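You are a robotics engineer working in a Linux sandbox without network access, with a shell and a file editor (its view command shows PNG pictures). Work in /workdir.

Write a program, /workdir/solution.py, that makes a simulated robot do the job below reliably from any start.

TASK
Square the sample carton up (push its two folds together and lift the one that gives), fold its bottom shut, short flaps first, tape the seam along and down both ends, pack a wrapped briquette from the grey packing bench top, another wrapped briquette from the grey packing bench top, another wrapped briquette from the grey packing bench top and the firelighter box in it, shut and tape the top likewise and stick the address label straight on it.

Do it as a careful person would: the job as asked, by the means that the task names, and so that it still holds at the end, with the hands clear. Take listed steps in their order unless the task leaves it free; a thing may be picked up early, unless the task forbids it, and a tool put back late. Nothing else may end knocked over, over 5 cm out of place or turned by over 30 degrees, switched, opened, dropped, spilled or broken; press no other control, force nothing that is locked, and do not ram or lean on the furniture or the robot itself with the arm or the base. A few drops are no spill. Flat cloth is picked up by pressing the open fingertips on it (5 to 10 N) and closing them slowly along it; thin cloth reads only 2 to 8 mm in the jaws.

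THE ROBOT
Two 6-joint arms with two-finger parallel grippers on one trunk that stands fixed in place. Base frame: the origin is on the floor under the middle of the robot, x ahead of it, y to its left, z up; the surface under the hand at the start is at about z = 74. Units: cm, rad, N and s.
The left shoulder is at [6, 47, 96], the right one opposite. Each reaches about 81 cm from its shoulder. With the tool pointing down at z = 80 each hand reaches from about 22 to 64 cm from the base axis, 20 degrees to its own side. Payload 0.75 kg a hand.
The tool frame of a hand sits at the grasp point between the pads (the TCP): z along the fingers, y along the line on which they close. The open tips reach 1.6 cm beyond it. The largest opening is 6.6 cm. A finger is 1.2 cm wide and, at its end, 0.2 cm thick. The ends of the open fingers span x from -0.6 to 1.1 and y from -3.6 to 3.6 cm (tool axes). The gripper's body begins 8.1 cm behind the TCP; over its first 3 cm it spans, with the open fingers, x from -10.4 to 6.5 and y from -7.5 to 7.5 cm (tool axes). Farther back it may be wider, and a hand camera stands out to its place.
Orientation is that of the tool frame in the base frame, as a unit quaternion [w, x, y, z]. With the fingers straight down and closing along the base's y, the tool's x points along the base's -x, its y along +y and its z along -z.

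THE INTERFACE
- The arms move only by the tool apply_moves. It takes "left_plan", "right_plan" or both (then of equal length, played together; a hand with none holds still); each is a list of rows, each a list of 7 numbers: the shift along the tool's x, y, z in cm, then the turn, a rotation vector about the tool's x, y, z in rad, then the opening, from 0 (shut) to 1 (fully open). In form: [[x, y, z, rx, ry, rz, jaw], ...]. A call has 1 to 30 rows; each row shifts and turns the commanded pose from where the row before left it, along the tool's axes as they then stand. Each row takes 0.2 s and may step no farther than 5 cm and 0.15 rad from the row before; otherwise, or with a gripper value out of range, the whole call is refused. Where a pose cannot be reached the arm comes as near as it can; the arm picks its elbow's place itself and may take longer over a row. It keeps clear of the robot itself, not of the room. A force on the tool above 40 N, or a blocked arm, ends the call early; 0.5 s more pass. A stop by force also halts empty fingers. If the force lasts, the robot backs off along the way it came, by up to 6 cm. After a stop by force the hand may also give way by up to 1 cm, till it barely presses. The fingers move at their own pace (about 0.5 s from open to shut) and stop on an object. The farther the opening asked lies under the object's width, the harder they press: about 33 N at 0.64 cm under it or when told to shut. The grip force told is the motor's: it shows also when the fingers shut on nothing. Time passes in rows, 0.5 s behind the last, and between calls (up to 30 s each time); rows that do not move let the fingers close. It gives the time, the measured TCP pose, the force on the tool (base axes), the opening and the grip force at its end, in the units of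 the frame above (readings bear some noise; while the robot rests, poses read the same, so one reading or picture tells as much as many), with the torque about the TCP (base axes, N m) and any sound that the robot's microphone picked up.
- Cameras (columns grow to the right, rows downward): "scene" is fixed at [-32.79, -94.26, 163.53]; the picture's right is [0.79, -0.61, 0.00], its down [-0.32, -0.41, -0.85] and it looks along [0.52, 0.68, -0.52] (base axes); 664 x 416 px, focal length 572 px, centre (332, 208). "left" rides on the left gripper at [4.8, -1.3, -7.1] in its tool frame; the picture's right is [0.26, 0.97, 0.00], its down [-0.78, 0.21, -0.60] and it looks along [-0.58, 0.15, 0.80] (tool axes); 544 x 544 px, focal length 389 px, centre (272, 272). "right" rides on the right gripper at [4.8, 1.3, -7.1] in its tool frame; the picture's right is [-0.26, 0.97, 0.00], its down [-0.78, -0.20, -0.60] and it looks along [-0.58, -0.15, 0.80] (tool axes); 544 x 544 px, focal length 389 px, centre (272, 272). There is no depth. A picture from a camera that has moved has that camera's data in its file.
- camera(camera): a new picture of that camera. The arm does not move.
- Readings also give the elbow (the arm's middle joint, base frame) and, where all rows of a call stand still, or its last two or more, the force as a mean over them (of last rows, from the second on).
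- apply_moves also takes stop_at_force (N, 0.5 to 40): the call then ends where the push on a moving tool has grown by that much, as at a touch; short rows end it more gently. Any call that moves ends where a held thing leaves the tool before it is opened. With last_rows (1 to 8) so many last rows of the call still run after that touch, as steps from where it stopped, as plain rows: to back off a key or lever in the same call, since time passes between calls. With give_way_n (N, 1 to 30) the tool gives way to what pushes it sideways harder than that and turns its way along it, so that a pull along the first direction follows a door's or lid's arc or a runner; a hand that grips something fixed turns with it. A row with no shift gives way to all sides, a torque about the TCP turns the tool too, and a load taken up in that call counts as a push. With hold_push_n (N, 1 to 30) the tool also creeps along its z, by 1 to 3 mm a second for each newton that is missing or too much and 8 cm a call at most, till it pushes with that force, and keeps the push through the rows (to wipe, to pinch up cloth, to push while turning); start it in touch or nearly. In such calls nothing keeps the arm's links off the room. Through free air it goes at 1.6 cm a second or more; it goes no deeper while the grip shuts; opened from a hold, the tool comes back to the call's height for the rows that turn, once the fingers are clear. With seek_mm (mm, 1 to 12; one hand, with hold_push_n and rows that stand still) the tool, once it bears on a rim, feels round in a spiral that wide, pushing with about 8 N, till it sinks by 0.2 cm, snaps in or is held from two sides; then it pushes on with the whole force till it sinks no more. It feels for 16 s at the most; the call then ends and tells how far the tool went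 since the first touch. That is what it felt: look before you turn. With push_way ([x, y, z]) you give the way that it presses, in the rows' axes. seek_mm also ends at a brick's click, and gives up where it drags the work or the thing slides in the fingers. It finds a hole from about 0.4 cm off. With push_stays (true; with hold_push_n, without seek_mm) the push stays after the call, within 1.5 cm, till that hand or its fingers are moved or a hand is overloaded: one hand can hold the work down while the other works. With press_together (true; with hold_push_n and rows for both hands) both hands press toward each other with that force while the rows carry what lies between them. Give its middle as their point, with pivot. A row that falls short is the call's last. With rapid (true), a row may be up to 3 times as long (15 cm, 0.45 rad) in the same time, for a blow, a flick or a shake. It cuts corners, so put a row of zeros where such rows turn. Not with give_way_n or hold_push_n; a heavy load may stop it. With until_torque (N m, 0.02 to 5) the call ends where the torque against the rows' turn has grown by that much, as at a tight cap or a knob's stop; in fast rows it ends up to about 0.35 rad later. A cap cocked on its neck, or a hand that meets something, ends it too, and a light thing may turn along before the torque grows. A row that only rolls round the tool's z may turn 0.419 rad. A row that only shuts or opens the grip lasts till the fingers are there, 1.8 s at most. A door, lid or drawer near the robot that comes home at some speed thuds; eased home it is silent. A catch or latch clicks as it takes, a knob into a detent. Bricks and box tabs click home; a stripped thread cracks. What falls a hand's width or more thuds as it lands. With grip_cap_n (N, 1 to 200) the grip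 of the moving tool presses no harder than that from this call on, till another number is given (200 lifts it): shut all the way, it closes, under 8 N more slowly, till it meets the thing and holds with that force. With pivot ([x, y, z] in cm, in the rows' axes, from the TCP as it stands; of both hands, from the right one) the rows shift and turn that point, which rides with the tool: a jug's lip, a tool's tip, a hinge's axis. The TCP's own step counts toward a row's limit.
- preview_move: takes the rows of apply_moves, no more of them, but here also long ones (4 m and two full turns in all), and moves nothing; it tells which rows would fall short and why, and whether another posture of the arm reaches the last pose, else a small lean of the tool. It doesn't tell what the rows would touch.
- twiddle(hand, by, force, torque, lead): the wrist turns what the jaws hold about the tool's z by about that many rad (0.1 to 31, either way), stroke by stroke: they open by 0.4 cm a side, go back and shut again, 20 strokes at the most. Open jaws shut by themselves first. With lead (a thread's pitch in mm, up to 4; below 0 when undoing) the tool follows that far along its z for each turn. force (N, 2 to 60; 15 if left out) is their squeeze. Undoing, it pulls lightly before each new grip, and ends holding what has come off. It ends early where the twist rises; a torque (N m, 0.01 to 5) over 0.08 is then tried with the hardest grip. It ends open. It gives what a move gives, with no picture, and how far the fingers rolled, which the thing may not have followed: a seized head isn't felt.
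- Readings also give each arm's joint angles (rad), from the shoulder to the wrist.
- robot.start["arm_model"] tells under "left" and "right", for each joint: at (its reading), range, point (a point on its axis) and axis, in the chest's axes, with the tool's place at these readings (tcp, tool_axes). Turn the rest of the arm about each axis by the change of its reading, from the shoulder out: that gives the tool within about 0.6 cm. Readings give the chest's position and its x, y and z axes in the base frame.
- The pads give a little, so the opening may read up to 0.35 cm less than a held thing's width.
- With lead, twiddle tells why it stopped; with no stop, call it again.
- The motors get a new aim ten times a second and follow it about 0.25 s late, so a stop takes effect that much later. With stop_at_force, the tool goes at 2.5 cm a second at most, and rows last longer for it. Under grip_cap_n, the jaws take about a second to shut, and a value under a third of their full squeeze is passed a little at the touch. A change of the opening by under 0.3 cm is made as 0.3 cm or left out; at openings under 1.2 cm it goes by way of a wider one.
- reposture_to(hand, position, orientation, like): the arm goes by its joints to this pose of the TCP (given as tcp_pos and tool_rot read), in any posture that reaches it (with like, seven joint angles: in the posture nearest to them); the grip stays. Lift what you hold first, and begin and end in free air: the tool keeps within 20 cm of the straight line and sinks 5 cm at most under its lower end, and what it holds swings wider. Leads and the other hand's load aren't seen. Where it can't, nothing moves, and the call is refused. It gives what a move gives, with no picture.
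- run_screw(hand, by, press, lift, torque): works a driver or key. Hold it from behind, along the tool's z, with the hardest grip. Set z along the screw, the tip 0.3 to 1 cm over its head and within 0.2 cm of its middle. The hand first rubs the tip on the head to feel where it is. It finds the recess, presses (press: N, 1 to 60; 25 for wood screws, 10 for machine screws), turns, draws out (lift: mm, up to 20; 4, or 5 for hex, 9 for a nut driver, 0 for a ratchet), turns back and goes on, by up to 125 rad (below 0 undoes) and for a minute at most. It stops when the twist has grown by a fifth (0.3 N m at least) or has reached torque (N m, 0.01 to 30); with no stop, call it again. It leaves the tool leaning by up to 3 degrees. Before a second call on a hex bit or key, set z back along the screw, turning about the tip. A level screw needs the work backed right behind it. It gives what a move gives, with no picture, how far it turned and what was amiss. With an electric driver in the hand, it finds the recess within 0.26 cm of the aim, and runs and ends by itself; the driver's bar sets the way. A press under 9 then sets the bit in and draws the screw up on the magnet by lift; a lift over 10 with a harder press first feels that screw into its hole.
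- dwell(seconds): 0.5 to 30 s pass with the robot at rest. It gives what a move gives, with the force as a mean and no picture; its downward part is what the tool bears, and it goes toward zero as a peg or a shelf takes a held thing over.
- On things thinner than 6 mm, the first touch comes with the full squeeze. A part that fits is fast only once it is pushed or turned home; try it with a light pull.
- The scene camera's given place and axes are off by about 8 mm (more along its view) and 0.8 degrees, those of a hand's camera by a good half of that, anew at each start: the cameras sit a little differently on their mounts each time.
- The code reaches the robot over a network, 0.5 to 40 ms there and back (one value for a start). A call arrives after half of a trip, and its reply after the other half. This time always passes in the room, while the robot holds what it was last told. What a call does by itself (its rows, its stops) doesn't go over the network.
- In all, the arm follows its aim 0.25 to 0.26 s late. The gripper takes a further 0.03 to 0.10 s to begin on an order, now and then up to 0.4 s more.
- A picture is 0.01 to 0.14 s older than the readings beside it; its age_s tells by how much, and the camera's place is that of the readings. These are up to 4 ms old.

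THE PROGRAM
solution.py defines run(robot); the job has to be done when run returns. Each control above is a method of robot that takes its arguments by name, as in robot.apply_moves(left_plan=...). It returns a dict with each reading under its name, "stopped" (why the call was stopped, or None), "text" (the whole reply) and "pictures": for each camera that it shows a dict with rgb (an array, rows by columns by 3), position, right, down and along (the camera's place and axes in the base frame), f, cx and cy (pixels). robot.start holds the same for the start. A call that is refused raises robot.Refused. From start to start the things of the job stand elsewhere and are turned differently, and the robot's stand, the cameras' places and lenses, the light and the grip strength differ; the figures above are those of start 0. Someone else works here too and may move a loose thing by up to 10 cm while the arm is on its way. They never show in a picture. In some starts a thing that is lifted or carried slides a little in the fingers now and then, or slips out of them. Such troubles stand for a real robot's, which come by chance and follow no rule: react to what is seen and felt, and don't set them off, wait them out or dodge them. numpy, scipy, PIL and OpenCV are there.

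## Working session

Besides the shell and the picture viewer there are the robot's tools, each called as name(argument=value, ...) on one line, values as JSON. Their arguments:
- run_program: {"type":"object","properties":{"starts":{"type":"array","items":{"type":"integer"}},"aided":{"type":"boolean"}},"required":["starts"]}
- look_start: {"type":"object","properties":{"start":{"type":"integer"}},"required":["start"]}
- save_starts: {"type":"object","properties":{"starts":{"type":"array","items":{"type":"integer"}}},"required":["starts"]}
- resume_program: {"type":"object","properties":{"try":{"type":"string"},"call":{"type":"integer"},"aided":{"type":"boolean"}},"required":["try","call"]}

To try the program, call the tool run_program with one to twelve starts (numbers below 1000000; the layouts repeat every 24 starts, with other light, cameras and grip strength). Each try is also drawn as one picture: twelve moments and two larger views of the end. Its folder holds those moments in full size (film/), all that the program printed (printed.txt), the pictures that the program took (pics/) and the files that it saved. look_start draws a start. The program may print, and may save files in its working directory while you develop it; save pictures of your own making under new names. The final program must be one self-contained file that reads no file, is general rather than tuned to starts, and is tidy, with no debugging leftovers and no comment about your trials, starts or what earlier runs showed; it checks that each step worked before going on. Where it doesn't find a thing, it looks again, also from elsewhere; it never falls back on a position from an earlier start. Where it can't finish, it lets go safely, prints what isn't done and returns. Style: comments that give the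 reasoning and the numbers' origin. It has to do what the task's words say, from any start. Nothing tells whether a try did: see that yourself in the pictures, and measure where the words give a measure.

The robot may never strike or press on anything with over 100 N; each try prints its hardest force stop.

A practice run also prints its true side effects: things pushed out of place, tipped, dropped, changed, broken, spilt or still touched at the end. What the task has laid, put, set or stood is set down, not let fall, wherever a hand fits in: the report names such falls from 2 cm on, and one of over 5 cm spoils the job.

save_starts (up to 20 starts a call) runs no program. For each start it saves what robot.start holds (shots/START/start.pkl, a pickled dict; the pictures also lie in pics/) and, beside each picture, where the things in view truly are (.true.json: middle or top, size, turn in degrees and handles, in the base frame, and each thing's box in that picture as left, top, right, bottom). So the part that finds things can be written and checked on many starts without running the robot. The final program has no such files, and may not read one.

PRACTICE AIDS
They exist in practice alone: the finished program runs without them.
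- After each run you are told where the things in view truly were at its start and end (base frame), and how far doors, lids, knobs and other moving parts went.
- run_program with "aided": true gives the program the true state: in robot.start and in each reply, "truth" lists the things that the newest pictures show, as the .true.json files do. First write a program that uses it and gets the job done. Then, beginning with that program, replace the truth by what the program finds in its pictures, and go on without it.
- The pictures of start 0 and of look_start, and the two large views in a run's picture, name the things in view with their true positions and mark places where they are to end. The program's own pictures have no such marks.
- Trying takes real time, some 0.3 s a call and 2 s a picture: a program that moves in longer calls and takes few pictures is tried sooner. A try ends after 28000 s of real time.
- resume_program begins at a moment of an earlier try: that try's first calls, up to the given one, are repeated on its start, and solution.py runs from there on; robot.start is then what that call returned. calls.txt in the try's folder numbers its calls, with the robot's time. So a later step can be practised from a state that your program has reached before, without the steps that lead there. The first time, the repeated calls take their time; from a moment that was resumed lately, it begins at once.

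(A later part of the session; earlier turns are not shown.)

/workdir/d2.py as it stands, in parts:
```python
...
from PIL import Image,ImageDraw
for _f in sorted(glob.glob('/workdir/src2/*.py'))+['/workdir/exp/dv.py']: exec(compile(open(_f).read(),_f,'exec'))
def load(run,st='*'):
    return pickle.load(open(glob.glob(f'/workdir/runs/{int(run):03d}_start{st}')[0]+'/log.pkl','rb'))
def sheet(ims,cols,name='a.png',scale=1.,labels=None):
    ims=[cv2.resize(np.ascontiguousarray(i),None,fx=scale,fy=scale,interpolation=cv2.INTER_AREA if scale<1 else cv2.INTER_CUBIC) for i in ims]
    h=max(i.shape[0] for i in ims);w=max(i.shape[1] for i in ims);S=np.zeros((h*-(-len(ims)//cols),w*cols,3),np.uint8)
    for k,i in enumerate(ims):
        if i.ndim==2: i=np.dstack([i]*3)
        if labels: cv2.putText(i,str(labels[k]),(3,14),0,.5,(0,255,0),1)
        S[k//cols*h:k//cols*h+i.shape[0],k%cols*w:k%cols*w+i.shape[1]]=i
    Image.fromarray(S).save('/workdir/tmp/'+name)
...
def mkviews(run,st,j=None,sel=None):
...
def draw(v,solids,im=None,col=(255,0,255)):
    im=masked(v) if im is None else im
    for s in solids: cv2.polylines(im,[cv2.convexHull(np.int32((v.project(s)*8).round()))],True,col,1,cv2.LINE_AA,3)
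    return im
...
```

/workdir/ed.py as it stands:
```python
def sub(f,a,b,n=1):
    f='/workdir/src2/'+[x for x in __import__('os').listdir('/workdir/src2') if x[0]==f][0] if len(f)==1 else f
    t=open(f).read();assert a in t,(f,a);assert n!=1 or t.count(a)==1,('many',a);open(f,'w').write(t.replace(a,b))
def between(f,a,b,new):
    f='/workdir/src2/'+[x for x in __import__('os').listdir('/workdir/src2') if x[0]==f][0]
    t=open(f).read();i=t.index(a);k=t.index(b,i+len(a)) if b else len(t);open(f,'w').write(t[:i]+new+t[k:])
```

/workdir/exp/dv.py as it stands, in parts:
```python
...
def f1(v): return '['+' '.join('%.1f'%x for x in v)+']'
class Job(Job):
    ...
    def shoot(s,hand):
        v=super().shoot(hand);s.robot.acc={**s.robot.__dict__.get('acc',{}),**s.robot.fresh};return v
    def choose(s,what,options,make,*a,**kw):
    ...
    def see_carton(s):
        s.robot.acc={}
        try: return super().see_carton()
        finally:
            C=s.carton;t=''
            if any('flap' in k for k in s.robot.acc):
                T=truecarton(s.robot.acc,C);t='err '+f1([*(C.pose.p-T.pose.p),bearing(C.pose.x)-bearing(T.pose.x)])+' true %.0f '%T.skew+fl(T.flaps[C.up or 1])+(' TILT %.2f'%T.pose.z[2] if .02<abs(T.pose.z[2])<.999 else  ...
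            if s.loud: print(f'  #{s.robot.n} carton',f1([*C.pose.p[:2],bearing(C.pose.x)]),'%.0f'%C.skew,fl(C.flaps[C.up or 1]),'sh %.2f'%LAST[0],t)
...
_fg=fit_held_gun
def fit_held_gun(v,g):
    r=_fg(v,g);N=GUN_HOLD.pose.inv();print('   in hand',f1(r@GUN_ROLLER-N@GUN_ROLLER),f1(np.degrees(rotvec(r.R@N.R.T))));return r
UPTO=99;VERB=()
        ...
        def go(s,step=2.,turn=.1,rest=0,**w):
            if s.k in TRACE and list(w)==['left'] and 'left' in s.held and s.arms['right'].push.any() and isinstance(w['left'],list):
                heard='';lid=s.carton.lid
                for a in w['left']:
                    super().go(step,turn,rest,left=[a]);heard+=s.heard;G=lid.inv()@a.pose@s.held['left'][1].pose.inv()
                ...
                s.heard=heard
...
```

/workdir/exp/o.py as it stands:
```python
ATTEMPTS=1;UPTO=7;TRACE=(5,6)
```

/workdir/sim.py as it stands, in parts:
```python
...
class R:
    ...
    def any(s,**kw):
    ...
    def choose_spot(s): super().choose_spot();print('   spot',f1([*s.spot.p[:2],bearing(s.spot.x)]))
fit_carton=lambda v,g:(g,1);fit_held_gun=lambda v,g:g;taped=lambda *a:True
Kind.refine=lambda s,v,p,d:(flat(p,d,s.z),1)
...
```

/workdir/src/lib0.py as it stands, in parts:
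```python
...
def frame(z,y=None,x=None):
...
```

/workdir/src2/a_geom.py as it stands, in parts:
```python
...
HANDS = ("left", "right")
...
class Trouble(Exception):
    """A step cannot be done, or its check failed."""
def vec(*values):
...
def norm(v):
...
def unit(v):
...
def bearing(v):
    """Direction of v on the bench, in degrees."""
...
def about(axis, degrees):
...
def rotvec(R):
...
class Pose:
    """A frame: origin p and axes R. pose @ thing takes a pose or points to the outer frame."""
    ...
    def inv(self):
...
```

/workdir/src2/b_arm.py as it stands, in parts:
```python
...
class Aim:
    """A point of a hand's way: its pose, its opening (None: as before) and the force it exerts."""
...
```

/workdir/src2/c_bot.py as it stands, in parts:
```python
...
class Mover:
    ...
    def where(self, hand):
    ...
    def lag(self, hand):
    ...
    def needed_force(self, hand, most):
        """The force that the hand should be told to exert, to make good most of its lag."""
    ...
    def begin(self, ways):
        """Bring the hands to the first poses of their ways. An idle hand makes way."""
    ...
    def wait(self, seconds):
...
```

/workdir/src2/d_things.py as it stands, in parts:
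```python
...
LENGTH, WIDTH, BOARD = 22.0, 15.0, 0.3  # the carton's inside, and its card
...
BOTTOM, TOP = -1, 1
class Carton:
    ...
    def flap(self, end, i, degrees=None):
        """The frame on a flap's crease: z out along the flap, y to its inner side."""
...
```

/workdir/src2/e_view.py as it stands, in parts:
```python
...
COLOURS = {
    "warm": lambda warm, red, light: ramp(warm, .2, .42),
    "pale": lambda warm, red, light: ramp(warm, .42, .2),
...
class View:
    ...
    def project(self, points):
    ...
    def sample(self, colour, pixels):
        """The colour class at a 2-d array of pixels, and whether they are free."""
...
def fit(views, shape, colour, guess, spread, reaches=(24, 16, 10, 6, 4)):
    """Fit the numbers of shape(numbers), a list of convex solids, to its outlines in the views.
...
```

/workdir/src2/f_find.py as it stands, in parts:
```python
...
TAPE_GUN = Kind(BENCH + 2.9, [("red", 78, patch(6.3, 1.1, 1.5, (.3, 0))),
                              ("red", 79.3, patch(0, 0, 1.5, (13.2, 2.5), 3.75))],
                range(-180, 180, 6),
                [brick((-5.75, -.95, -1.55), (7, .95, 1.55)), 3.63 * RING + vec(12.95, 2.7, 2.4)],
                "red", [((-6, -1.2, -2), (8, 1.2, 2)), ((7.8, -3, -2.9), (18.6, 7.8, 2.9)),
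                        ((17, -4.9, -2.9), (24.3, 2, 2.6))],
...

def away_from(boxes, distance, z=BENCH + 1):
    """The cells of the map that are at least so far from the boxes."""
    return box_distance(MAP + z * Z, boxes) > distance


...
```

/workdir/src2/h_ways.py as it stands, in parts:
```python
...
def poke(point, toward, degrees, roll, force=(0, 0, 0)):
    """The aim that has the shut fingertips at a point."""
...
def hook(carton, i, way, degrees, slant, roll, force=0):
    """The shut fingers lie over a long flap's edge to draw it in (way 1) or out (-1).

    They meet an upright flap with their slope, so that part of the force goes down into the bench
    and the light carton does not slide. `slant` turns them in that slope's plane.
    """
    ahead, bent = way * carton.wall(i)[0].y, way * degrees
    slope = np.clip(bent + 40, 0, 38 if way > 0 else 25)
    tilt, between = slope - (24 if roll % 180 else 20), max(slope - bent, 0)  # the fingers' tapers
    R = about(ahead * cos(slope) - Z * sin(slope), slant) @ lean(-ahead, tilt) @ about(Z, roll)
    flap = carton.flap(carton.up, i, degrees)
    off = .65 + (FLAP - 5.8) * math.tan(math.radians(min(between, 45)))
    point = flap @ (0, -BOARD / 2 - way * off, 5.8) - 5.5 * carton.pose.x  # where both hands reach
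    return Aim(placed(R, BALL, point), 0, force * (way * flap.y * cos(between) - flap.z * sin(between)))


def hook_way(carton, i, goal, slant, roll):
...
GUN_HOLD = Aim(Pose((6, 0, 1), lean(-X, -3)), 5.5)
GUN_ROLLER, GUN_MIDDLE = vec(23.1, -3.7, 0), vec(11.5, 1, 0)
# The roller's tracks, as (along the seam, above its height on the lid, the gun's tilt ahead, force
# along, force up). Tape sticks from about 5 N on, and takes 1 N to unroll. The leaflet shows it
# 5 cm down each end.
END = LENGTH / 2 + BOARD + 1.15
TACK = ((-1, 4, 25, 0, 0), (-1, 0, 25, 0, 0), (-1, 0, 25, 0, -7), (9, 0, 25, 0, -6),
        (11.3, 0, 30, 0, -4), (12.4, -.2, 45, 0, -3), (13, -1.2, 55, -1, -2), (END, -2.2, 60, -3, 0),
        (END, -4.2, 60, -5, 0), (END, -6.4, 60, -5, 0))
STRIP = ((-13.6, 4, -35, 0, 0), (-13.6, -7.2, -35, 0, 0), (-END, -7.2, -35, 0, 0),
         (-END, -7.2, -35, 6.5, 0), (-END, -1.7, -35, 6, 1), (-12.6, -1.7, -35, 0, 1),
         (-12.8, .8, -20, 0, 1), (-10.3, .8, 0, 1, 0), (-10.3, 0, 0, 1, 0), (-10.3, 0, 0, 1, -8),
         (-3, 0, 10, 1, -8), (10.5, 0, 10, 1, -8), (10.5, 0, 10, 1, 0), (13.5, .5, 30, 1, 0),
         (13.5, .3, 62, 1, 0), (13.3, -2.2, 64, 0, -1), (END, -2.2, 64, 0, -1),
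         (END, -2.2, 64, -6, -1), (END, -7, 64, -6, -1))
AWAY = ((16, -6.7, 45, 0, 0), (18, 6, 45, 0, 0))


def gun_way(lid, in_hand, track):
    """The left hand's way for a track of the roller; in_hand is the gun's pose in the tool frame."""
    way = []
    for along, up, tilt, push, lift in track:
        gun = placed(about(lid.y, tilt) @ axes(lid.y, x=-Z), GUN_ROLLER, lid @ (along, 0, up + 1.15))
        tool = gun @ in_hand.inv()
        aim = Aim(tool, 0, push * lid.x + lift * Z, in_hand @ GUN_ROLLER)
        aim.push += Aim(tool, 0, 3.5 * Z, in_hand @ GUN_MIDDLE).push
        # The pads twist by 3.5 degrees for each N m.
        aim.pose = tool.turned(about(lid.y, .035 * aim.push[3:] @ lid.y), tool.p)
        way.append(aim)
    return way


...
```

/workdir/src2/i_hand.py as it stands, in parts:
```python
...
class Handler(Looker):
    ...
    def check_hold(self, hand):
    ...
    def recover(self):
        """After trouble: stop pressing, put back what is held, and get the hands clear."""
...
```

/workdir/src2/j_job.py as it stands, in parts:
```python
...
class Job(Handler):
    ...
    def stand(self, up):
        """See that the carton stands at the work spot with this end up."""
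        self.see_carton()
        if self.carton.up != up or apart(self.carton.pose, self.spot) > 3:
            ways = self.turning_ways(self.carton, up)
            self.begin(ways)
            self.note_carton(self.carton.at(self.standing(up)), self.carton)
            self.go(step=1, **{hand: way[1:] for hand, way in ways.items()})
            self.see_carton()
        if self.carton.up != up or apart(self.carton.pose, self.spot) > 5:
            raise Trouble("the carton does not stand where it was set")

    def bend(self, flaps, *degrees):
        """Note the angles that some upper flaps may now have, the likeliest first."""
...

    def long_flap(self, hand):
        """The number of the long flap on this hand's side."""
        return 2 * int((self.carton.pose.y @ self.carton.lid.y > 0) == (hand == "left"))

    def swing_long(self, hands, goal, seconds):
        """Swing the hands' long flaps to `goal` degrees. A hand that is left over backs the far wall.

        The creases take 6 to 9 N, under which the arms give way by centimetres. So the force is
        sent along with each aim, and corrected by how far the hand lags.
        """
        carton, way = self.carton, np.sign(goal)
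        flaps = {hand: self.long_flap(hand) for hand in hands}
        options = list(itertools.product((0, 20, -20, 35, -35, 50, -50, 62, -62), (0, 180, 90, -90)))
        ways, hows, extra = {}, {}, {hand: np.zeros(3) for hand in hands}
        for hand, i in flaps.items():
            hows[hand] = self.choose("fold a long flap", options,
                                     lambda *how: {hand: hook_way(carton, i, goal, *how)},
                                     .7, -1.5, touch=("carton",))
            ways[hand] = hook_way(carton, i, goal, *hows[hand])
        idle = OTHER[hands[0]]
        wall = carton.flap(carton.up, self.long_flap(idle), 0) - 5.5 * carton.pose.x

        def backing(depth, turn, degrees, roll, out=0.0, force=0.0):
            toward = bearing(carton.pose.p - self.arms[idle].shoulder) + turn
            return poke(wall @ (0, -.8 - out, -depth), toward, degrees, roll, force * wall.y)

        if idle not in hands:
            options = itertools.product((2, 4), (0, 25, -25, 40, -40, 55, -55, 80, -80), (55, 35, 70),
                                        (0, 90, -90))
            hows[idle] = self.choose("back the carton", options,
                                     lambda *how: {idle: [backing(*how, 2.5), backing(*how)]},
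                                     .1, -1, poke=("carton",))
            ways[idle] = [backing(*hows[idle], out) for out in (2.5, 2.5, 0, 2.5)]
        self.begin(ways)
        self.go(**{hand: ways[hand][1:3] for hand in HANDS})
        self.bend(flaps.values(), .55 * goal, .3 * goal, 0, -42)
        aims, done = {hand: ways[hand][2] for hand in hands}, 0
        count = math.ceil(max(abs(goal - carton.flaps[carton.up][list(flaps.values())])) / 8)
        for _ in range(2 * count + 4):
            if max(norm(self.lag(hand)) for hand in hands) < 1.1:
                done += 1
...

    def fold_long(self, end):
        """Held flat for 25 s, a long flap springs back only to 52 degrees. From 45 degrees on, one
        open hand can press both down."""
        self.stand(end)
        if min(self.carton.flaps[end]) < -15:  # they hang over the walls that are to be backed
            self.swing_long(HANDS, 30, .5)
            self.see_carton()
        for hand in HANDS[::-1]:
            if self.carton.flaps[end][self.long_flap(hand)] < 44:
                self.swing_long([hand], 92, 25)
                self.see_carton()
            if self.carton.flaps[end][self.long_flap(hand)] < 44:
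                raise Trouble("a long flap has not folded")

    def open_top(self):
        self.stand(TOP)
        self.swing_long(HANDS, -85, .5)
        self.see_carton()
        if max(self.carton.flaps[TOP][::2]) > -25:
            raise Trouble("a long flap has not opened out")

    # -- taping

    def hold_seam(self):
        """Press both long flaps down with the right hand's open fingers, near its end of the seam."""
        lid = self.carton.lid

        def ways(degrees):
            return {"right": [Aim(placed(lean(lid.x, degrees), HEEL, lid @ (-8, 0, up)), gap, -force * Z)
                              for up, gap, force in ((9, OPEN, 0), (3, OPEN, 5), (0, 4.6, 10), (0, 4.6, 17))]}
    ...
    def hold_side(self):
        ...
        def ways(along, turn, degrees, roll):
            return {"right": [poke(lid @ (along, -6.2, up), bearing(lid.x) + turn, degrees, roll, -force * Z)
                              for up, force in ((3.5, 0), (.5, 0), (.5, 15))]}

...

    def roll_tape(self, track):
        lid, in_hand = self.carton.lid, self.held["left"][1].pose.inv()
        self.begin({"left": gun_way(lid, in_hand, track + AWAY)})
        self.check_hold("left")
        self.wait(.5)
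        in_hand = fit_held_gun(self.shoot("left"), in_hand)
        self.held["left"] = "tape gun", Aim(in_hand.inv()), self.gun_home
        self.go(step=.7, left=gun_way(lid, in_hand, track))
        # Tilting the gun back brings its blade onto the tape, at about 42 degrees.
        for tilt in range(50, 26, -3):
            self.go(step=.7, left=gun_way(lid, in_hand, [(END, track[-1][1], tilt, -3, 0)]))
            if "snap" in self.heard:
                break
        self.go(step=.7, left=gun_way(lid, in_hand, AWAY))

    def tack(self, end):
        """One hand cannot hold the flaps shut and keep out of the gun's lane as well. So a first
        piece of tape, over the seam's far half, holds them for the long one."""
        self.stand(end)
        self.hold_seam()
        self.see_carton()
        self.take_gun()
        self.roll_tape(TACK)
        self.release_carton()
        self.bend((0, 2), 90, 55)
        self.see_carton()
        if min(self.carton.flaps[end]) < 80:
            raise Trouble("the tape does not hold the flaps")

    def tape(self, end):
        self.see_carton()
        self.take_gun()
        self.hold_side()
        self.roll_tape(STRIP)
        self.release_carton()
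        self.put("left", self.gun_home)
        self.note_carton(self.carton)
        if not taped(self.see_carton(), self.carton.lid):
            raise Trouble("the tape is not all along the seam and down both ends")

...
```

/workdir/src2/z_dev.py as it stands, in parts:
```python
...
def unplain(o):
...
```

View /workdir/tmp/a.png

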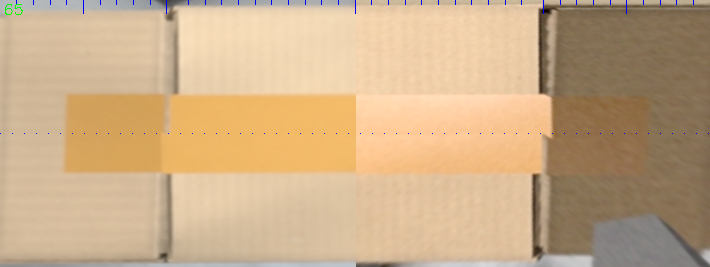

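```bash
cd /workdir && cat > tmp/e.py <<'E'
from ed import *
between('h',"# The roller's tracks","def gun_way",'''# The roller's tracks, as (along the seam, above its height on the lid, the gun's tilt ahead, force
# along, force up). Tape sticks from about 5 N on. Unrolling it makes the roller trail by over 1 cm,
# so it is lifted well past each edge before it presses again.
END = LENGTH / 2 + BOARD + 1.15
TO_FAR_WALL = ((10, 0, 15, 1.5, -7), (13.5, 0, 18, 1.5, -2), (14.5, .5, 30, 1, 0), (14, .5, 72, 1, 0),
               (13.6, -2, 75, 0, -1), (END, -2, 75, 0, -1), (END, -2, 75, -6, -1), (END, -3.5, 75, -6, -1))
TACK = ((-1, 4, 25, 0, 0), (-1, 0, 25, 0, 0), (-1, 0, 25, 0, -7), *TO_FAR_WALL)
STRIP = ((-14, 4, -35, 0, 0), (-14, -6.8, -35, 0, 0), (-END, -6.8, -35, 0, 0), (-END, -6.8, -35, 6.5, 0),
         (-END, -1.2, -35, 6, 1), (-12.6, -1.2, -35, 0, 1), (-12.8, 1.6, -20, 0, 1), (-8.3, 1.3, 5, 1, 0),
         (-8.3, 0, 5, 1, 0), (-8.3, 0, 5, 1, -7), *TO_FAR_WALL)
TAIL = -7.2  # the roller's height that gives the leaflet's 5 cm of tape down the far wall
AWAY = ((16, TAIL, 45, 0, 0), (20, 9, 45, 0, 0))


''')
between('f','def fit_held_gun','def away_from','''def fit_held_gun(view, in_hand, twist=.1):
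    """The gun's pose in the tool frame. Between the pads it can slide and turn in their plane, and
    under load it twists them apart by some degrees."""
    def pose(numbers):
        return Pose((numbers[0], 0, numbers[1]), about(Z, numbers[3]) @ about(Y, numbers[2])) @ in_hand

    tool = view.arm.tool(view.q)
    numbers, share, _ = fit([view], lambda n: [tool @ pose(n) @ solid for solid in TAPE_GUN.solids],
                            "red", np.zeros(4), vec(.5, .5, 6, twist), (40, 24, 16, 10, 6))
    return pose(numbers)


def taped(views, lid):
    """Whether tape lies over the whole seam, and from its ends at least 3.5 cm down the walls.

    Its gloss can wash out its colour, so it is only asked to look warmer than the card beside it.
    """
    faces = [(Z, np.outer(np.linspace(-10, 10, 20), X))]
    faces += [(side * X, side * (LENGTH / 2 + BOARD) * X - np.outer(np.linspace(1.2, 3.5, 6), Z))
              for side in (-1, 1)]
    across = vec(-.9, -.3, .3, .9, -6, -5, 5, 6)[:, None, None] * Y
    for normal, line in faces:
        points, found = lid @ (line + across), np.zeros(len(line), bool)
        for view in views:
            warmth, free = view.sample("warmth", view.project(points))
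            if unit(view.pose.p - points[0, 0]) @ lid.R @ normal > .15 and free[4:].any():
                found |= free[:4].all(0) & (warmth[:4].mean(0) > np.median(warmth[4:][free[4:]]) + .15)
        if found.mean() < .8:
            return False
    return True


''')
sub('e','''    "warm": lambda''','''    "warmth": lambda warm, red, light: warm + red,
    "warm": lambda''')
between('j','    def roll_tape','    def tack','''    def sight_gun(self, twist=.1):
        """The gun's pose in the left hand, as its camera shows it."""
        self.check_hold("left")
        return fit_held_gun(self.shoot("left"), self.held["left"][1].pose.inv(), twist)

    def roll_tape(self, track):
        def way(points):
            return gun_way(lid, self.held["left"][1].pose.inv(), points)

        lid = self.carton.lid
        self.begin({"left": way(track + AWAY)})
        self.held["left"] = "tape gun", Aim(self.sight_gun().inv()), self.gun_home
        self.go(step=.7, left=way(track))
        # Pressing on the wall bends the roller down by a centimetre or two. Too low, the tape roll
        # would meet the carton's edge before the blade meets the tape.
        height = (lid.inv() @ self.where("left") @ self.sight_gun(6) @ GUN_ROLLER)[2] - 1.15
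        up = track[-1][1] + np.clip(TAIL - height, -4, -1)
        self.go(step=.7, left=way([(END, up, *track[-1][2:])]))
        # Tilting the gun back brings its blade onto the tape, at about 42 degrees.
        for tilt in range(50, 30, -3):
            self.go(step=.7, left=way([(END, up, tilt, -3, 0)]))
            if "snap" in self.heard:
                break
        self.go(step=.7, rest=3, left=way(AWAY))
        self.held["left"] = "tape gun", Aim(self.sight_gun().inv()), self.gun_home

''')
sub('j','''    def tape(self, end):
        self.see_carton()''','''    def tape(self, end):
        self.stand(end)''')
sub('j','''self.spot) > 3:
''','''self.spot) > 3:
            self.recover()
''')
sub('j','(.5, 15))]}','(.5, 19))]}')
between('j','    def long_flap','    def fold_long','''    def long_flap(self, hand):
        """The number of the long flap on this hand's side."""
        return 2 * int((self.carton.pose.y @ self.carton.lid.y > 0) == (hand == "left"))

    def swing_long(self, flaps, goal, seconds):
        """Swing the long flaps {hand: number} to `goal` degrees.

        The creases take 6 to 9 N, under which the arms give way by centimetres. So the force is
        sent along with each aim, and corrected by how far the hand lags. If the right hand has no
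        flap, it backs the carton from the other side.
        """
        carton, way = self.carton, np.sign(goal)
        options = list(itertools.product((0, 20, -20, 35, -35, 50, -50, 62, -62), (0, 180, 90, -90)))
        ways, hows, extra = {}, {}, {hand: np.zeros(3) for hand in flaps}
        for hand, i in flaps.items():
            hows[hand] = self.choose("fold a long flap", options,
                                     lambda *how: {**ways, hand: hook_way(carton, i, goal, *how)},
                                     .7, -1.5, touch=("carton",))
            ways[hand] = hook_way(carton, i, goal, *hows[hand])
        wall = carton.flap(carton.up, 2 - flaps["left"], 0)

        def backing(along, depth, turn, degrees, roll, out=0.0, force=0.0):
            return poke(wall @ (0, -.8 - out, -depth) + along * carton.pose.x,
                        bearing(carton.pose.x) + turn * np.sign(wall.y @ carton.lid.y), degrees, roll,
                        force * wall.y)

        if "right" not in flaps:
            options = itertools.product((-5.5, -7.5), (2, 4), (35, 50, 70), (55, 70, 35), (0, 90, -90))
            hows["right"] = self.choose("back the carton", options,
                                        lambda *how: {"right": [backing(*how, 2.5), backing(*how)]},
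                                        .1, -1, poke=("carton",))
            ways["right"] = [backing(*hows["right"], out) for out in (2.5, 2.5, 0, 2.5)]
        self.begin(ways)
        self.go(**{hand: ways[hand][1:3] for hand in HANDS})
        self.bend(flaps.values(), .55 * goal, .3 * goal, 0, -42)
        aims, done = {hand: ways[hand][2] for hand in flaps}, 0
        count = math.ceil(max(abs(goal - carton.flaps[carton.up][list(flaps.values())])) / 8)
        for _ in range(2 * count + 4):
            if max(norm(self.lag(hand)) for hand in flaps) < 1.1:
                done += 1
            if done > count + 1:
                break
            for hand, i in flaps.items():
                degrees = np.interp(done, (0, count), (carton.flaps[carton.up][i], goal))
                extra[hand] += self.needed_force(hand, 15) - aims[hand].push[:3]
                aims[hand] = hook(carton, i, way, degrees, *hows[hand], min(4 * done, 7))
                aims[hand].push[:3] += extra[hand]
            if "right" not in flaps:
                aims["right"] = backing(*hows["right"], 0, -.9 * aims["left"].push[:3] @ wall.y)
            self.go(step=.7, **aims)
        else:
            raise Trouble("a long flap is stuck")
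        self.wait(seconds)
        self.go(step=.7, **{hand: ways[hand][-1] for hand in HANDS})

''')
between('j','''        if min(self.carton.flaps[end]) < -15''','    # -- taping','''        if min(self.carton.flaps[end]) < -15:  # they hang over the walls that are to be backed
            self.swing_long({hand: self.long_flap(hand) for hand in HANDS}, 30, .5)
            self.see_carton()
        for i in map(self.long_flap, HANDS):
            # Across the seam the right arm is so soft that its fingers would leap over the edge.
            if self.carton.flaps[end][i] < 44:
                self.swing_long({"left": i}, 92, 25)
                self.see_carton()
            if self.carton.flaps[end][i] < 44:
                raise Trouble("a long flap has not folded")

    def open_top(self):
        self.stand(TOP)
        self.swing_long({hand: self.long_flap(hand) for hand in HANDS}, -85, .5)
        self.see_carton()
        if max(self.carton.flaps[TOP][::2]) > -25:
            raise Trouble("a long flap has not opened out")

''')
sub('h','''    slope = np.clip(bent + 40, 0, 38 if way > 0 else 25)''','''    slope = min(np.interp(bent, (-40, 0, 50, 90), (0, 38, 38, 22)), 38 if way > 0 else 25)''')
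sub('exp/dv.py','''def fit_held_gun(v,g):
    r=_fg(v,g)''','''def fit_held_gun(v,g,t):
    r=_fg(v,g,t)''')
sub('sim.py','fit_held_gun=lambda v,g:g','fit_held_gun=lambda v,g,t:g')
E
./py tmp/e.py; L=2 ./py sim.py 27 2>&1 | cut -c1-200 | grep -v "carton \[3"
```

```text
/workdir/src2/c_bot.py:124: RuntimeWarning: divide by zero encountered in scalar divide
  return force * min(1, most / norm(force))
#### start 27
== 1 make room @0 t=125.5
   spot [36.0 19.0 69.0]
   shift third [26 -3] [30 -34 30]
   turn the carton [(15, 0, 10, 0), (15, 0, 25, 0)] 0.8  l/19: r/19: carton r2 s1 0.8;
   drag [40 23 102] [37 20 88]
== 2 square the carton @23 t=125.5
   square the carton [12, 12] 1.3  l/43: r/43:
== 3 fold the bottom's short flaps @38 t=125.5
   turn the carton over [(-90, 35, 20), (-90, 35, 20)] 2.6  l/26: r/26:
   fold the short flaps [(125, 135), (125, 135)] 1.6  l/15: r/15:
   crease a flap [-1] 0.5  l/7: carton r6 s12 0.5;
   crease a flap [1] 0.5  l/7: carton r6 s17 0.5;
== 4 fold the bottom's long flaps @69 t=125.5
   fold a long flap [0, 0] 3.1  l/17:
   back the carton [-5.5, 2, 35, 55, 90] 0.2  r/2: carton r1 s1 0.2;
   fold a long flap [0, 0] 1.3  l/17:
   back the carton [-5.5, 2, 35, 55, -90] 0.2  r/3: carton r2 s7 0.2;
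== 5 tack the bottom shut @118 t=125.5
   hold the flaps [48] 2.3  r/9:
== 6 tape the bottom @151 t=125.5
   hold the carton [-4, 30, 50, 90] 0.2  r/10: kept free r0 s26 0.2;
== 7 turn the carton over and open its top @182 t=125.5
   turn the carton over [(20, -40, 40), (-20, -40, 28)] 1.5  l/39: r/39:
   fold a long flap [0, 0] 3.7  l/17:
   fold a long flap [62, 180] -0.6  l/17: r/17: wrist 0.8; carton r12 s26 -0.5; apart [2, 13, 26] -0.6
== 8 pack the first briquette @217 t=125.5
   shift secon [30 -14] [30 0 -60]
== 9 pack the second briquette @245 t=125.5
   shift first [28 -25] [30 0 -60]
== 10 pack the third briquette @272 t=125.5
   shift third [30 -34] [30 0 -60]
== 11 pack the firelighter box @299 t=125.5
   shift firel [40 -25] [30 0 -60]
== 12 fold the top's short flaps @327 t=125.5
   fold the short flaps [(125, 135), (125, 135)] 1.1  l/15: r/15:
   crease a flap [1] 0.6  l/6: joint5 r5 0.8; carton r5 s17 0.6;
   crease a flap [-1] 0.6  l/6: carton r5 s12 0.6;
== 13 fold the top's long flaps @351 t=125.5
   fold a long flap [0, 0] 2.6  l/16:
   fold a long flap [-62, 0] 0.3  l/16: r/16: label r2 s12 0.3; apart [14, 16, 17] 0.6
   fold a long flap [0, 0] 1.6  l/17:
   back the carton [-5.5, 2, 35, 55, 90] 0.2  r/2: carton r1 s1 0.2; label r0 s12 0.6;
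   fold a long flap [0, 0] 3.0  l/17:
   back the carton [-7.5, 2, 50, 35, -90] -0.0  r/3: carton r2 s7 -0.0;
== 14 tack the top shut @419 t=125.5
   hold the flaps [48] 1.4  r/9:
== 15 tape the top @452 t=125.5
   hold the carton [-7, 45, 50, 0] 1.6  r/10:
== 16 lay the label on @483 t=125.5
   take the label ['right', -1, 0, 3] 1.5  r/13:
== 17 press it on @497 t=125.5
   press the label on [1] 4.5  l/80:
END 507 125.5
```

```bash
cd /workdir && ./py - <<'E'
from ed import *
sub('c','min(1, most / norm(force))','most / max(norm(force), most)')
E
echo 'ATTEMPTS=2;UPTO=9' > exp/o.py; ./m 63 146
```

```text
(no output)
```

resume_program(try="063_start27", call=146, aided=true)

```text
start 27: the program ran to its end; ended at 629 s after 130 calls; force stops 0; side effects: order gun is still touched; picture: runs/066_start27/film.png
truly, at the start (base frame, cm): wrapped briquette middle [29.9, -13.8, 75.9], turned -15.0 degrees; sample carton inside top [34.6, 29.6, 81.8], turned -78.0 degrees; wrapped briquette middle [27.6, -25.0, 75.9], turned -136.0 degrees; wrapped briquette middle [26.5, -3.2, 75.9], turned -23.0 degrees; firelighter box middle [40.0, -24.5, 75.5], turned -141.0 degrees; address label middle [47.0, -10.4, 81.5], turned -53.0 degrees; sample carton front bottom flap middle [30.3, 28.6, 74.2], turned to 0.0 degrees (shut 90.0, open 0.0); sample carton back bottom flap middle [33.5, 14.0, 75.1], turned to 0.0 degrees (shut 90.0, open 0.0); sample carton left bottom flap middle [29.9, 32.1, 74.8], turned to 0.0 degrees (shut 90.0, open 0.0); sample carton back wall middle [42.2, 15.9, 75.1], turned to 178.0 degrees (shut 90.0, open 0.0); sample carton left wall middle [38.2, 34.0, 74.8], turned to 2.0 degrees (shut 90.0, open 0.0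); sample carton right bottom flap middle [34.6, 10.6, 74.4], turned to -0.0 degrees (shut 90.0, open 0.0); sample carton front top flap middle [47.6, 32.5, 74.2], turned to 0.0 degrees (shut 90.0, open 0.0); sample carton left top flap middle [46.5, 35.8, 74.8], turned to 0.0 degrees (shut 90.0, open 0.0); sample carton back top flap middle [50.8, 17.8, 75.1], turned to 0.0 degrees (shut 90.0, open 0.0); label feeder middle [49.1, -8.8, 77.7], turned -53.0 degrees
truly, at the end (base frame, cm): sample carton middle [25.1, 20.1, 86.6], turned -99.0 degrees; wrapped briquette middle [29.9, -13.8, 75.9], turned -15.0 degrees; sample carton inside top [32.6, 18.9, 91.1], turned -99.0 degrees; wrapped briquette middle [26.5, -3.2, 75.9], turned -23.0 degrees; firelighter box middle [40.0, -24.5, 75.5], turned -141.0 degrees; address label middle [47.0, -10.4, 81.5], turned -53.0 degrees; red tape gun middle [39.8, 53.1, 83.4], turned 12.0 degrees; sample carton right bottom flap middle [31.5, 11.4, 90.8], turned to 97.8 degrees (shut 90.0, open 0.0); sample carton right wall middle [30.9, 7.7, 86.6], turned to 88.9 degrees (shut 90.0, open 0.0); sample carton back bottom flap middle [36.4, 18.0, 91.7], turned to 90.7 degrees (shut 90.0, open 0.0); sample carton front bottom flap middle [28.8, 19.5, 91.7], turned to 90.6 degrees (shut 90.0, open 0.0); sample carton back wall middle [40.2, 17.4, 86.6], turned to 91.1 degrees (shut 90.0, open 0.0); sample carton right top flap middle [30.9, 7.7, 78.2], turned to -0.0 degrees (shut 90.0, open 0.0); label feeder middle [49.1, -8.8, 77.7], turned -53.0 degrees; sample carton back top flap middle [40.1, 17.4, 77.8], turned to 1.6 degrees (shut 90.0, open 0.0); sample carton front top flap middle [25.1, 20.1, 77.8], turned to 0.9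 degrees (shut 90.0, open 0.0)
truly, parts that move: sample carton front bottom flap turns from 90 (shut) to 0 (open) degrees: 0 at the start, -1.4 to 90.7 on the way, 90.6 at the end; sample carton back bottom flap turns from 90 (shut) to 0 (open) degrees: 0 at the start, -1.4 to 90.7 on the way, 90.7 at the end; sample carton left bottom flap turns from 90 (shut) to 0 (open) degrees: 0 at the start, 0 to 97.6 on the way, 97.1 at the end; sample carton back wall turns from 90 (shut) to 0 (open) degrees: 178 at the start, 91 to 178 on the way, 91.1 at the end; sample carton left wall turns from 90 (shut) to 0 (open) degrees: 2 at the start, 2 to 89 on the way, 88.9 at the end; sample carton right bottom flap turns from 90 (shut) to 0 (open) degrees: -0 at the start, -0 to 98.2 on the way, 97.8 at the end; sample carton front top flap turns from 90 (shut) to 0 (open) degrees: 0 at the start, -2.2 to 3.4 on the way, 0.9 at the end; sample carton left top flap turns from 90 (shut) to 0 (open) degrees: 0 at the start, 0 to 0 on the way, 0 at the end
213 carton [36.3 19.7 63.7] 89 [90 90 90 90] sh 0.80 err [0.0 -0.3 0.0 -0.2] true 89 [91 97 91 98]
  #216 tape gun [30.0 49.2 11.2] 
#223 l [ 37.5  22.9 113.5] d [ 4.1  3.6 -5.3] r51.4 F [ 4. -2. -2.] g 2.18  {'left hand out of reach, approached as far as the arm can': "row 23 (row 23: the arm can't take that pose from this posture; short by 0.6 cm and 0.07 rad)"}
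#224 reposture left [-0.07  0.03  0.   -0.01  0.23  0.1  -0.41]
   in hand [-0.2 -0.0 0.3] [-0.0 -1.4 -0.0]
#227 l [ 42.2  33.8 110.3] d [ 0.2  0.2 -0.6] r2.1 F [-3. -0. -5.] g 2.18  {'heard': 'rip, rip, rip'}
#229 l [47.8 45.1 97.5] d [ 0.   0.  -0.1] r1.0 F [ 3.  7. -1.] g 2.18  {'heard': 'rip'}
   in hand [-0.4 0.8 0.7] [0.1 -2.9 2.7]
#231 l [47.8 45.1 94.4] d [ 0.   0.2 -0.1] r0.9 F [ 3.  7. -1.] g 2.18  {'heard': 'rip'}
#235 l [ 44.7  38.8 101.6] d [ 0.2  0.1 -0.1] r0.3 F [ 4.  5. -7.] g 2.23  {'heard': 'snap'}
   in hand [-0.1 0.0 -2.9] [-0.0 9.9 0.0]
  #242 carton [36.0 19.7 63.6] 89 [90 90 90 90] sh 0.88 err [-0.2 -0.4 0.0 -0.2] true 89 [91 98 91 98]
== 6 tape the bottom @242 t=543.8
  #245 carton [36.0 19.7 63.6] 89 [90 90 90 90] sh 0.89 err [-0.2 -0.4 0.0 -0.2] true 89 [91 98 91 98]
   in hand [-1.3 0.0 -0.7] [-0.0 3.4 0.0]
#251 l [ 24.   -1.7 100.8] d [ 0.1  0.  -0.6] r1.0 F [-2. -5. -7.] g 2.27  {'heard': 'rip'}
#252 l [ 29.6   9.6 110.1] d [-0.8 -0.6  0.5] r2.9 F [-1. -7. -1.] g 2.18  {'heard': 'rip'}
#253 l [ 37.1  24.8 109.2] d [-0.1 -0.1  1.6] r3.0 F [ 2. -4. 14.] g 2.18  {'heard': 'rip, rip, rip, rip'}
#254 l [ 45.3  41.3 105.5] d [ 0.1  0.2 -0.2] r2.1 F [-3. -0. -3.] g 2.18  {'heard': 'rip, rip'}
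#255 l [46.7 44.2 97.2] d [-0.1 -0.4 -0.1] r1.0 F [ 1.  6. -1.] g 2.23  {'heard': 'rip'}
   in hand [-1.6 1.1 -3.1] [-0.4 11.3 3.9]
#258 l [44.7 40.1 99.6] d [-0.1 -0.3 -0.3] r1.5 F [ 4.  2. -8.] g 2.23  {'heard': 'snap'}
   in hand [-1.5 0.0 -4.8] [-0.0 17.7 0.0]
Trying to tape the bottom: the left arm cannot reach along its way.
#265 reposture left [ 0.    0.01  0.    0.01  0.   -0.    0.  ]
#266 reposture right [ 0.    0.02  0.    0.01 -0.    0.    0.  ]
  #270 carton [32.5 18.5 80.0] 89 [90 90 90 90] sh 0.84 err [-0.2 -0.3 0.0 -1.0] true 89 [91 97 91 98]
#271 reposture left [ 0.    0.01  0.    0.01  0.   -0.    0.  ]
#272 reposture right [ 0.    0.02  0.    0.01 -0.    0.    0.  ]
Trying to tape the bottom: the left arm cannot reach along its way.
#274 reposture left [ 0.    0.01  0.    0.01  0.   -0.    0.  ]
#275 reposture right [ 0.    0.02  0.    0.01 -0.    0.    0.  ]
GAVE UP
```

```bash
cd /workdir && head -8 runs/066_start27/printed.txt | cut -c1-200; cat > tmp/g.py <<'E'
exec(open('/workdir/d2.py').read())
run=sys.argv[1].split(':')+['*'];L=load(*run[:2]);ims=[];lab=[]
for v in mkviews(run[0],run[1],None,lambda p:p['cam']=='left' and abs(p['read']['left_finger_gap']-2.3)<.5):
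    t=[t for t in v.truth if 'gun' in t['name']];W=v.arm.tool(v.q);N=GUN_HOLD.pose.inv()
    S=unplain(L['states'][v.n]);g=S['held']['left'][1].pose.inv();r=_fg(v,g,6 if abs(S['arms']['left'].push[1])>1 else .1)
    o=f'{v.n} fit '+f1(r@GUN_ROLLER-N@GUN_ROLLER)+f1(np.degrees(rotvec(r.R@N.R.T)))
    im=draw(v,[W@r@s for s in TAPE_GUN.solids])
    if t:
        t=t[0];a,b=W.inv()@t['handles'][0],W.inv()@t['centre'];R=Rotation.align_vectors([b-a],[N.R@vec(9.34,1.7,0)])[0].as_matrix();G=Pose(a,R@N.R)
        o+=' true '+f1(G@GUN_ROLLER-N@GUN_ROLLER)+f1(np.degrees(rotvec(R)));draw(v,[W@G@s for s in TAPE_GUN.solids],im,(0,255,255))
    print(o);ims.append(np.uint8(255*(im/255)**.6));lab.append(v.n)
sheet(ims[:8],4,scale=.7,labels=lab)
E
./py tmp/g.py 66
```

```text
== 4 fold the bottom's long flaps @146 t=325.0
  #153 carton [36.3 19.7 65.5] 88 [-2 84 -1 84] sh 0.78 err [-0.2 -0.4 0.0 -0.4] true 87 [-1 97 -1 98]
  #177 carton [36.5 19.4 66.9] 88 [53 85 -1 84] sh 0.75 err [-0.1 -0.4 0.0 -0.7] true 87 [53 97 -1 98]
  #202 carton [36.1 19.7 63.5] 89 [54 85 53 84] sh 0.76 err [-0.2 -0.4 0.0 0.1] true 89 [53 97 53 98]
== 5 tack the bottom shut @202 t=469.7
  #208 carton [36.1 19.8 63.1] 89 [54 85 53 84] sh 0.77 err [-0.2 -0.4 0.0 -0.4] true 89 [53 97 53 98]
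  #213 carton [36.3 19.7 63.7] 89 [90 90 90 90] sh 0.80 err [0.0 -0.3 0.0 -0.2] true 89 [91 97 91 98]
  #216 tape gun [30.0 49.2 11.2] 
226 fit [-0.2 -0.0 0.3][-0.0 -1.4 -0.0] true [-0.1 0.2 -0.0][-0.2 -0.9 -0.3]
230 fit [-0.4 0.8 0.7][0.1 -2.9 2.7] true [-0.3 0.5 -0.3][-0.2 -0.6 1.0]
238 fit [-0.1 0.0 -2.9][-0.0 9.9 0.0] true [-0.6 1.6 -0.5][-0.2 -0.1 4.1]
250 fit [-1.3 0.0 -0.7][-0.0 3.4 0.0] true [0.1 0.5 -1.3][0.6 3.7 1.1]
256 fit [-1.6 1.1 -3.1][-0.4 11.3 3.9] true [-0.6 1.3 -3.3][1.7 10.1 3.8]
261 fit [-1.5 0.0 -4.8][-0.0 17.7 0.0] true [-0.6 1.5 -3.4][1.7 10.5 3.8]
```

View /workdir/tmp/a.png

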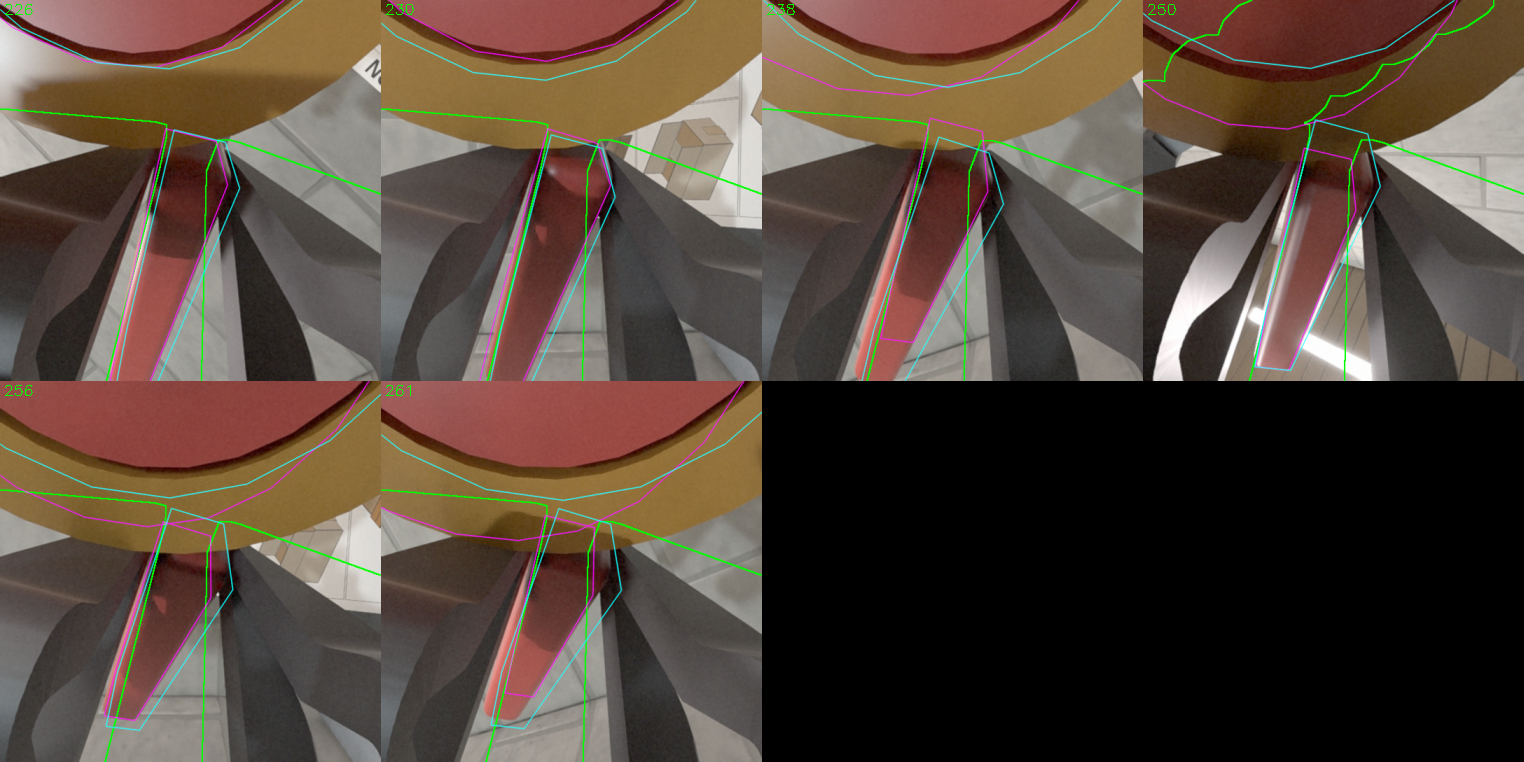

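```bash
cd /workdir && ./py lg.py 66 257-269 lr b; ./py - <<'E'
exec(open('/workdir/d2.py').read())
L=load(66)
for n in (221,222,223,224,225,259,260,262,263,264): print(n,unplain(L['states'][n])['arms']['left'].q)
E
./py show.py 66 r 3 0.8 240-272; sed -n 257,266p runs/066_start27/calls.txt
```

```text
#257 app | l [47.7 43.4 94.3] d[-0.2 -0.4 -0.2] P[-3 -5 2] F[0 6 -0] g2.2 | r [38.5 10.6 92.4] d[-0.2 0.0 0.0] P[0 0 -19] F[-1 -1 21] g0.0  
#258 app | l [45.6 39.4 99.5] d[-0.1 -0.4 -0.3] P[-1 -3 4] F[4 2 -8] g2.2 | r [38.5 10.6 92.4] d[-0.2 0.0 0.0] P[0 0 -19] F[-1 -0 22] g0.0 snap 
#259 app | l [48.5 45.1 115.6] d[0.1 -0.1 -0.3] P[0 0 4] F[1 1 -7] g2.2 | r [38.5 10.6 92.4] d[-0.2 0.0 0.0] P[0 0 -19] F[-0 -1 22] g0.0  
#260 app | l [48.5 45.1 115.6] d[0.1 -0.0 -0.2] P[0 0 4] F[0 0 -6] g2.2 | r [38.5 10.6 92.4] d[-0.2 0.0 0.0] P[0 0 -19] F[1 -0 21] g0.0  
#262 app | l [48.5 45.1 115.6] d[0.1 -0.0 -0.1] P[0 0 4] F[0 0 -6] g2.2 | r [38.5 10.6 98.4] d[-0.1 0.0 -0.6] P[0 0 0] F[-0 -2 -2] g0.0  
#263 app | l [49.8 54.7 90.1] d[-0.3 -0.0 -0.5] P[0 0 0] F[-3 -1 -4] g2.2 | r [38.5 10.6 98.4] d[-0.1 0.0 -0.4] P[0 0 0] F[-1 0 -1] g0.0  
#264 app | l [37.1 50.5 84.0] d[-0.2 0.1 -0.2] P[0 0 0] F[-3 0 -4] g2.2 | r [38.5 10.6 98.4] d[-0.1 0.0 -0.3] P[0 0 0] F[0 0 -1] g0.0  
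#265 rep | l [37.1 50.5 84.0] d[-0.2 -0.0 -0.2] P[0 0 0] F[1 -1 -3] g2.2 | r [38.5 10.6 98.4] d[-0.1 0.0 -0.3] P[0 0 0] F[-0 1 -1] g0.0  
#266 rep | l [36.9 50.6 83.8] d[-0.0 -0.1 0.0] P[0 0 0] F[-0 -0 -4] g2.2 | r [38.5 10.6 98.4] d[-0.1 0.0 -0.5] P[0 0 0] F[5 5 1] g0.0  
#267 app | l [37.1 50.5 84.0] d[-0.1 -0.1 -0.2] P[0 0 0] F[4 0 -6] g2.2 | r [38.3 10.7 98.1] d[0.0 -0.0 -0.2] P[0 0 0] F[5 4 1] g0.0  
#268 app | l [37.1 50.5 84.0] d[-0.1 -0.1 -0.2] P[0 0 0] F[4 0 -5] g2.2 | r [31.3 -0.6 103.9] d[0.1 -0.1 -0.4] P[0 0 0] F[4 5 1] g6.6  
#269 dwe | l [37.1 50.5 84.0] d[-0.1 -0.1 -0.2] P[0 0 0] F[3 1 -5] g2.2 | r [31.3 -0.6 103.9] d[0.1 -0.1 -0.4] P[0 0 0] F[4 5 1] g6.6  
221 [-0.09  0.25  2.35 -0.08  0.47 -3.04]
222 [-0.09  0.04  2.31 -0.07  0.73 -3.04]
223 [ 0.83 -0.46  2.39  0.82 -0.42 -0.53]
224 [ 0.83 -0.46  2.39  0.82 -0.42 -0.53]
225 [ 0.88 -0.47  2.4   0.87 -0.5  -0.41]
259 [-0.29 -0.31  2.25 -1.27 -0.85  1.86]
260 [-0.29 -0.31  2.25 -1.27 -0.85  1.86]
262 [-0.29 -0.31  2.25 -1.27 -0.85  1.86]
263 [-0.04  0.1   2.13 -0.69  0.4  -1.4 ]
264 [-0.11  0.25  2.02 -0.04  1.12 -3.08]
257 595.3 s apply_moves
258 597.8 s apply_moves
259 604.3 s apply_moves
260 605.0 s apply_moves
261 605.0 s camera
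262 608.2 s apply_moves
263 615.1 s apply_moves
264 618.4 s apply_moves
265 619.2 s reposture_to
266 619.9 s reposture_to
```

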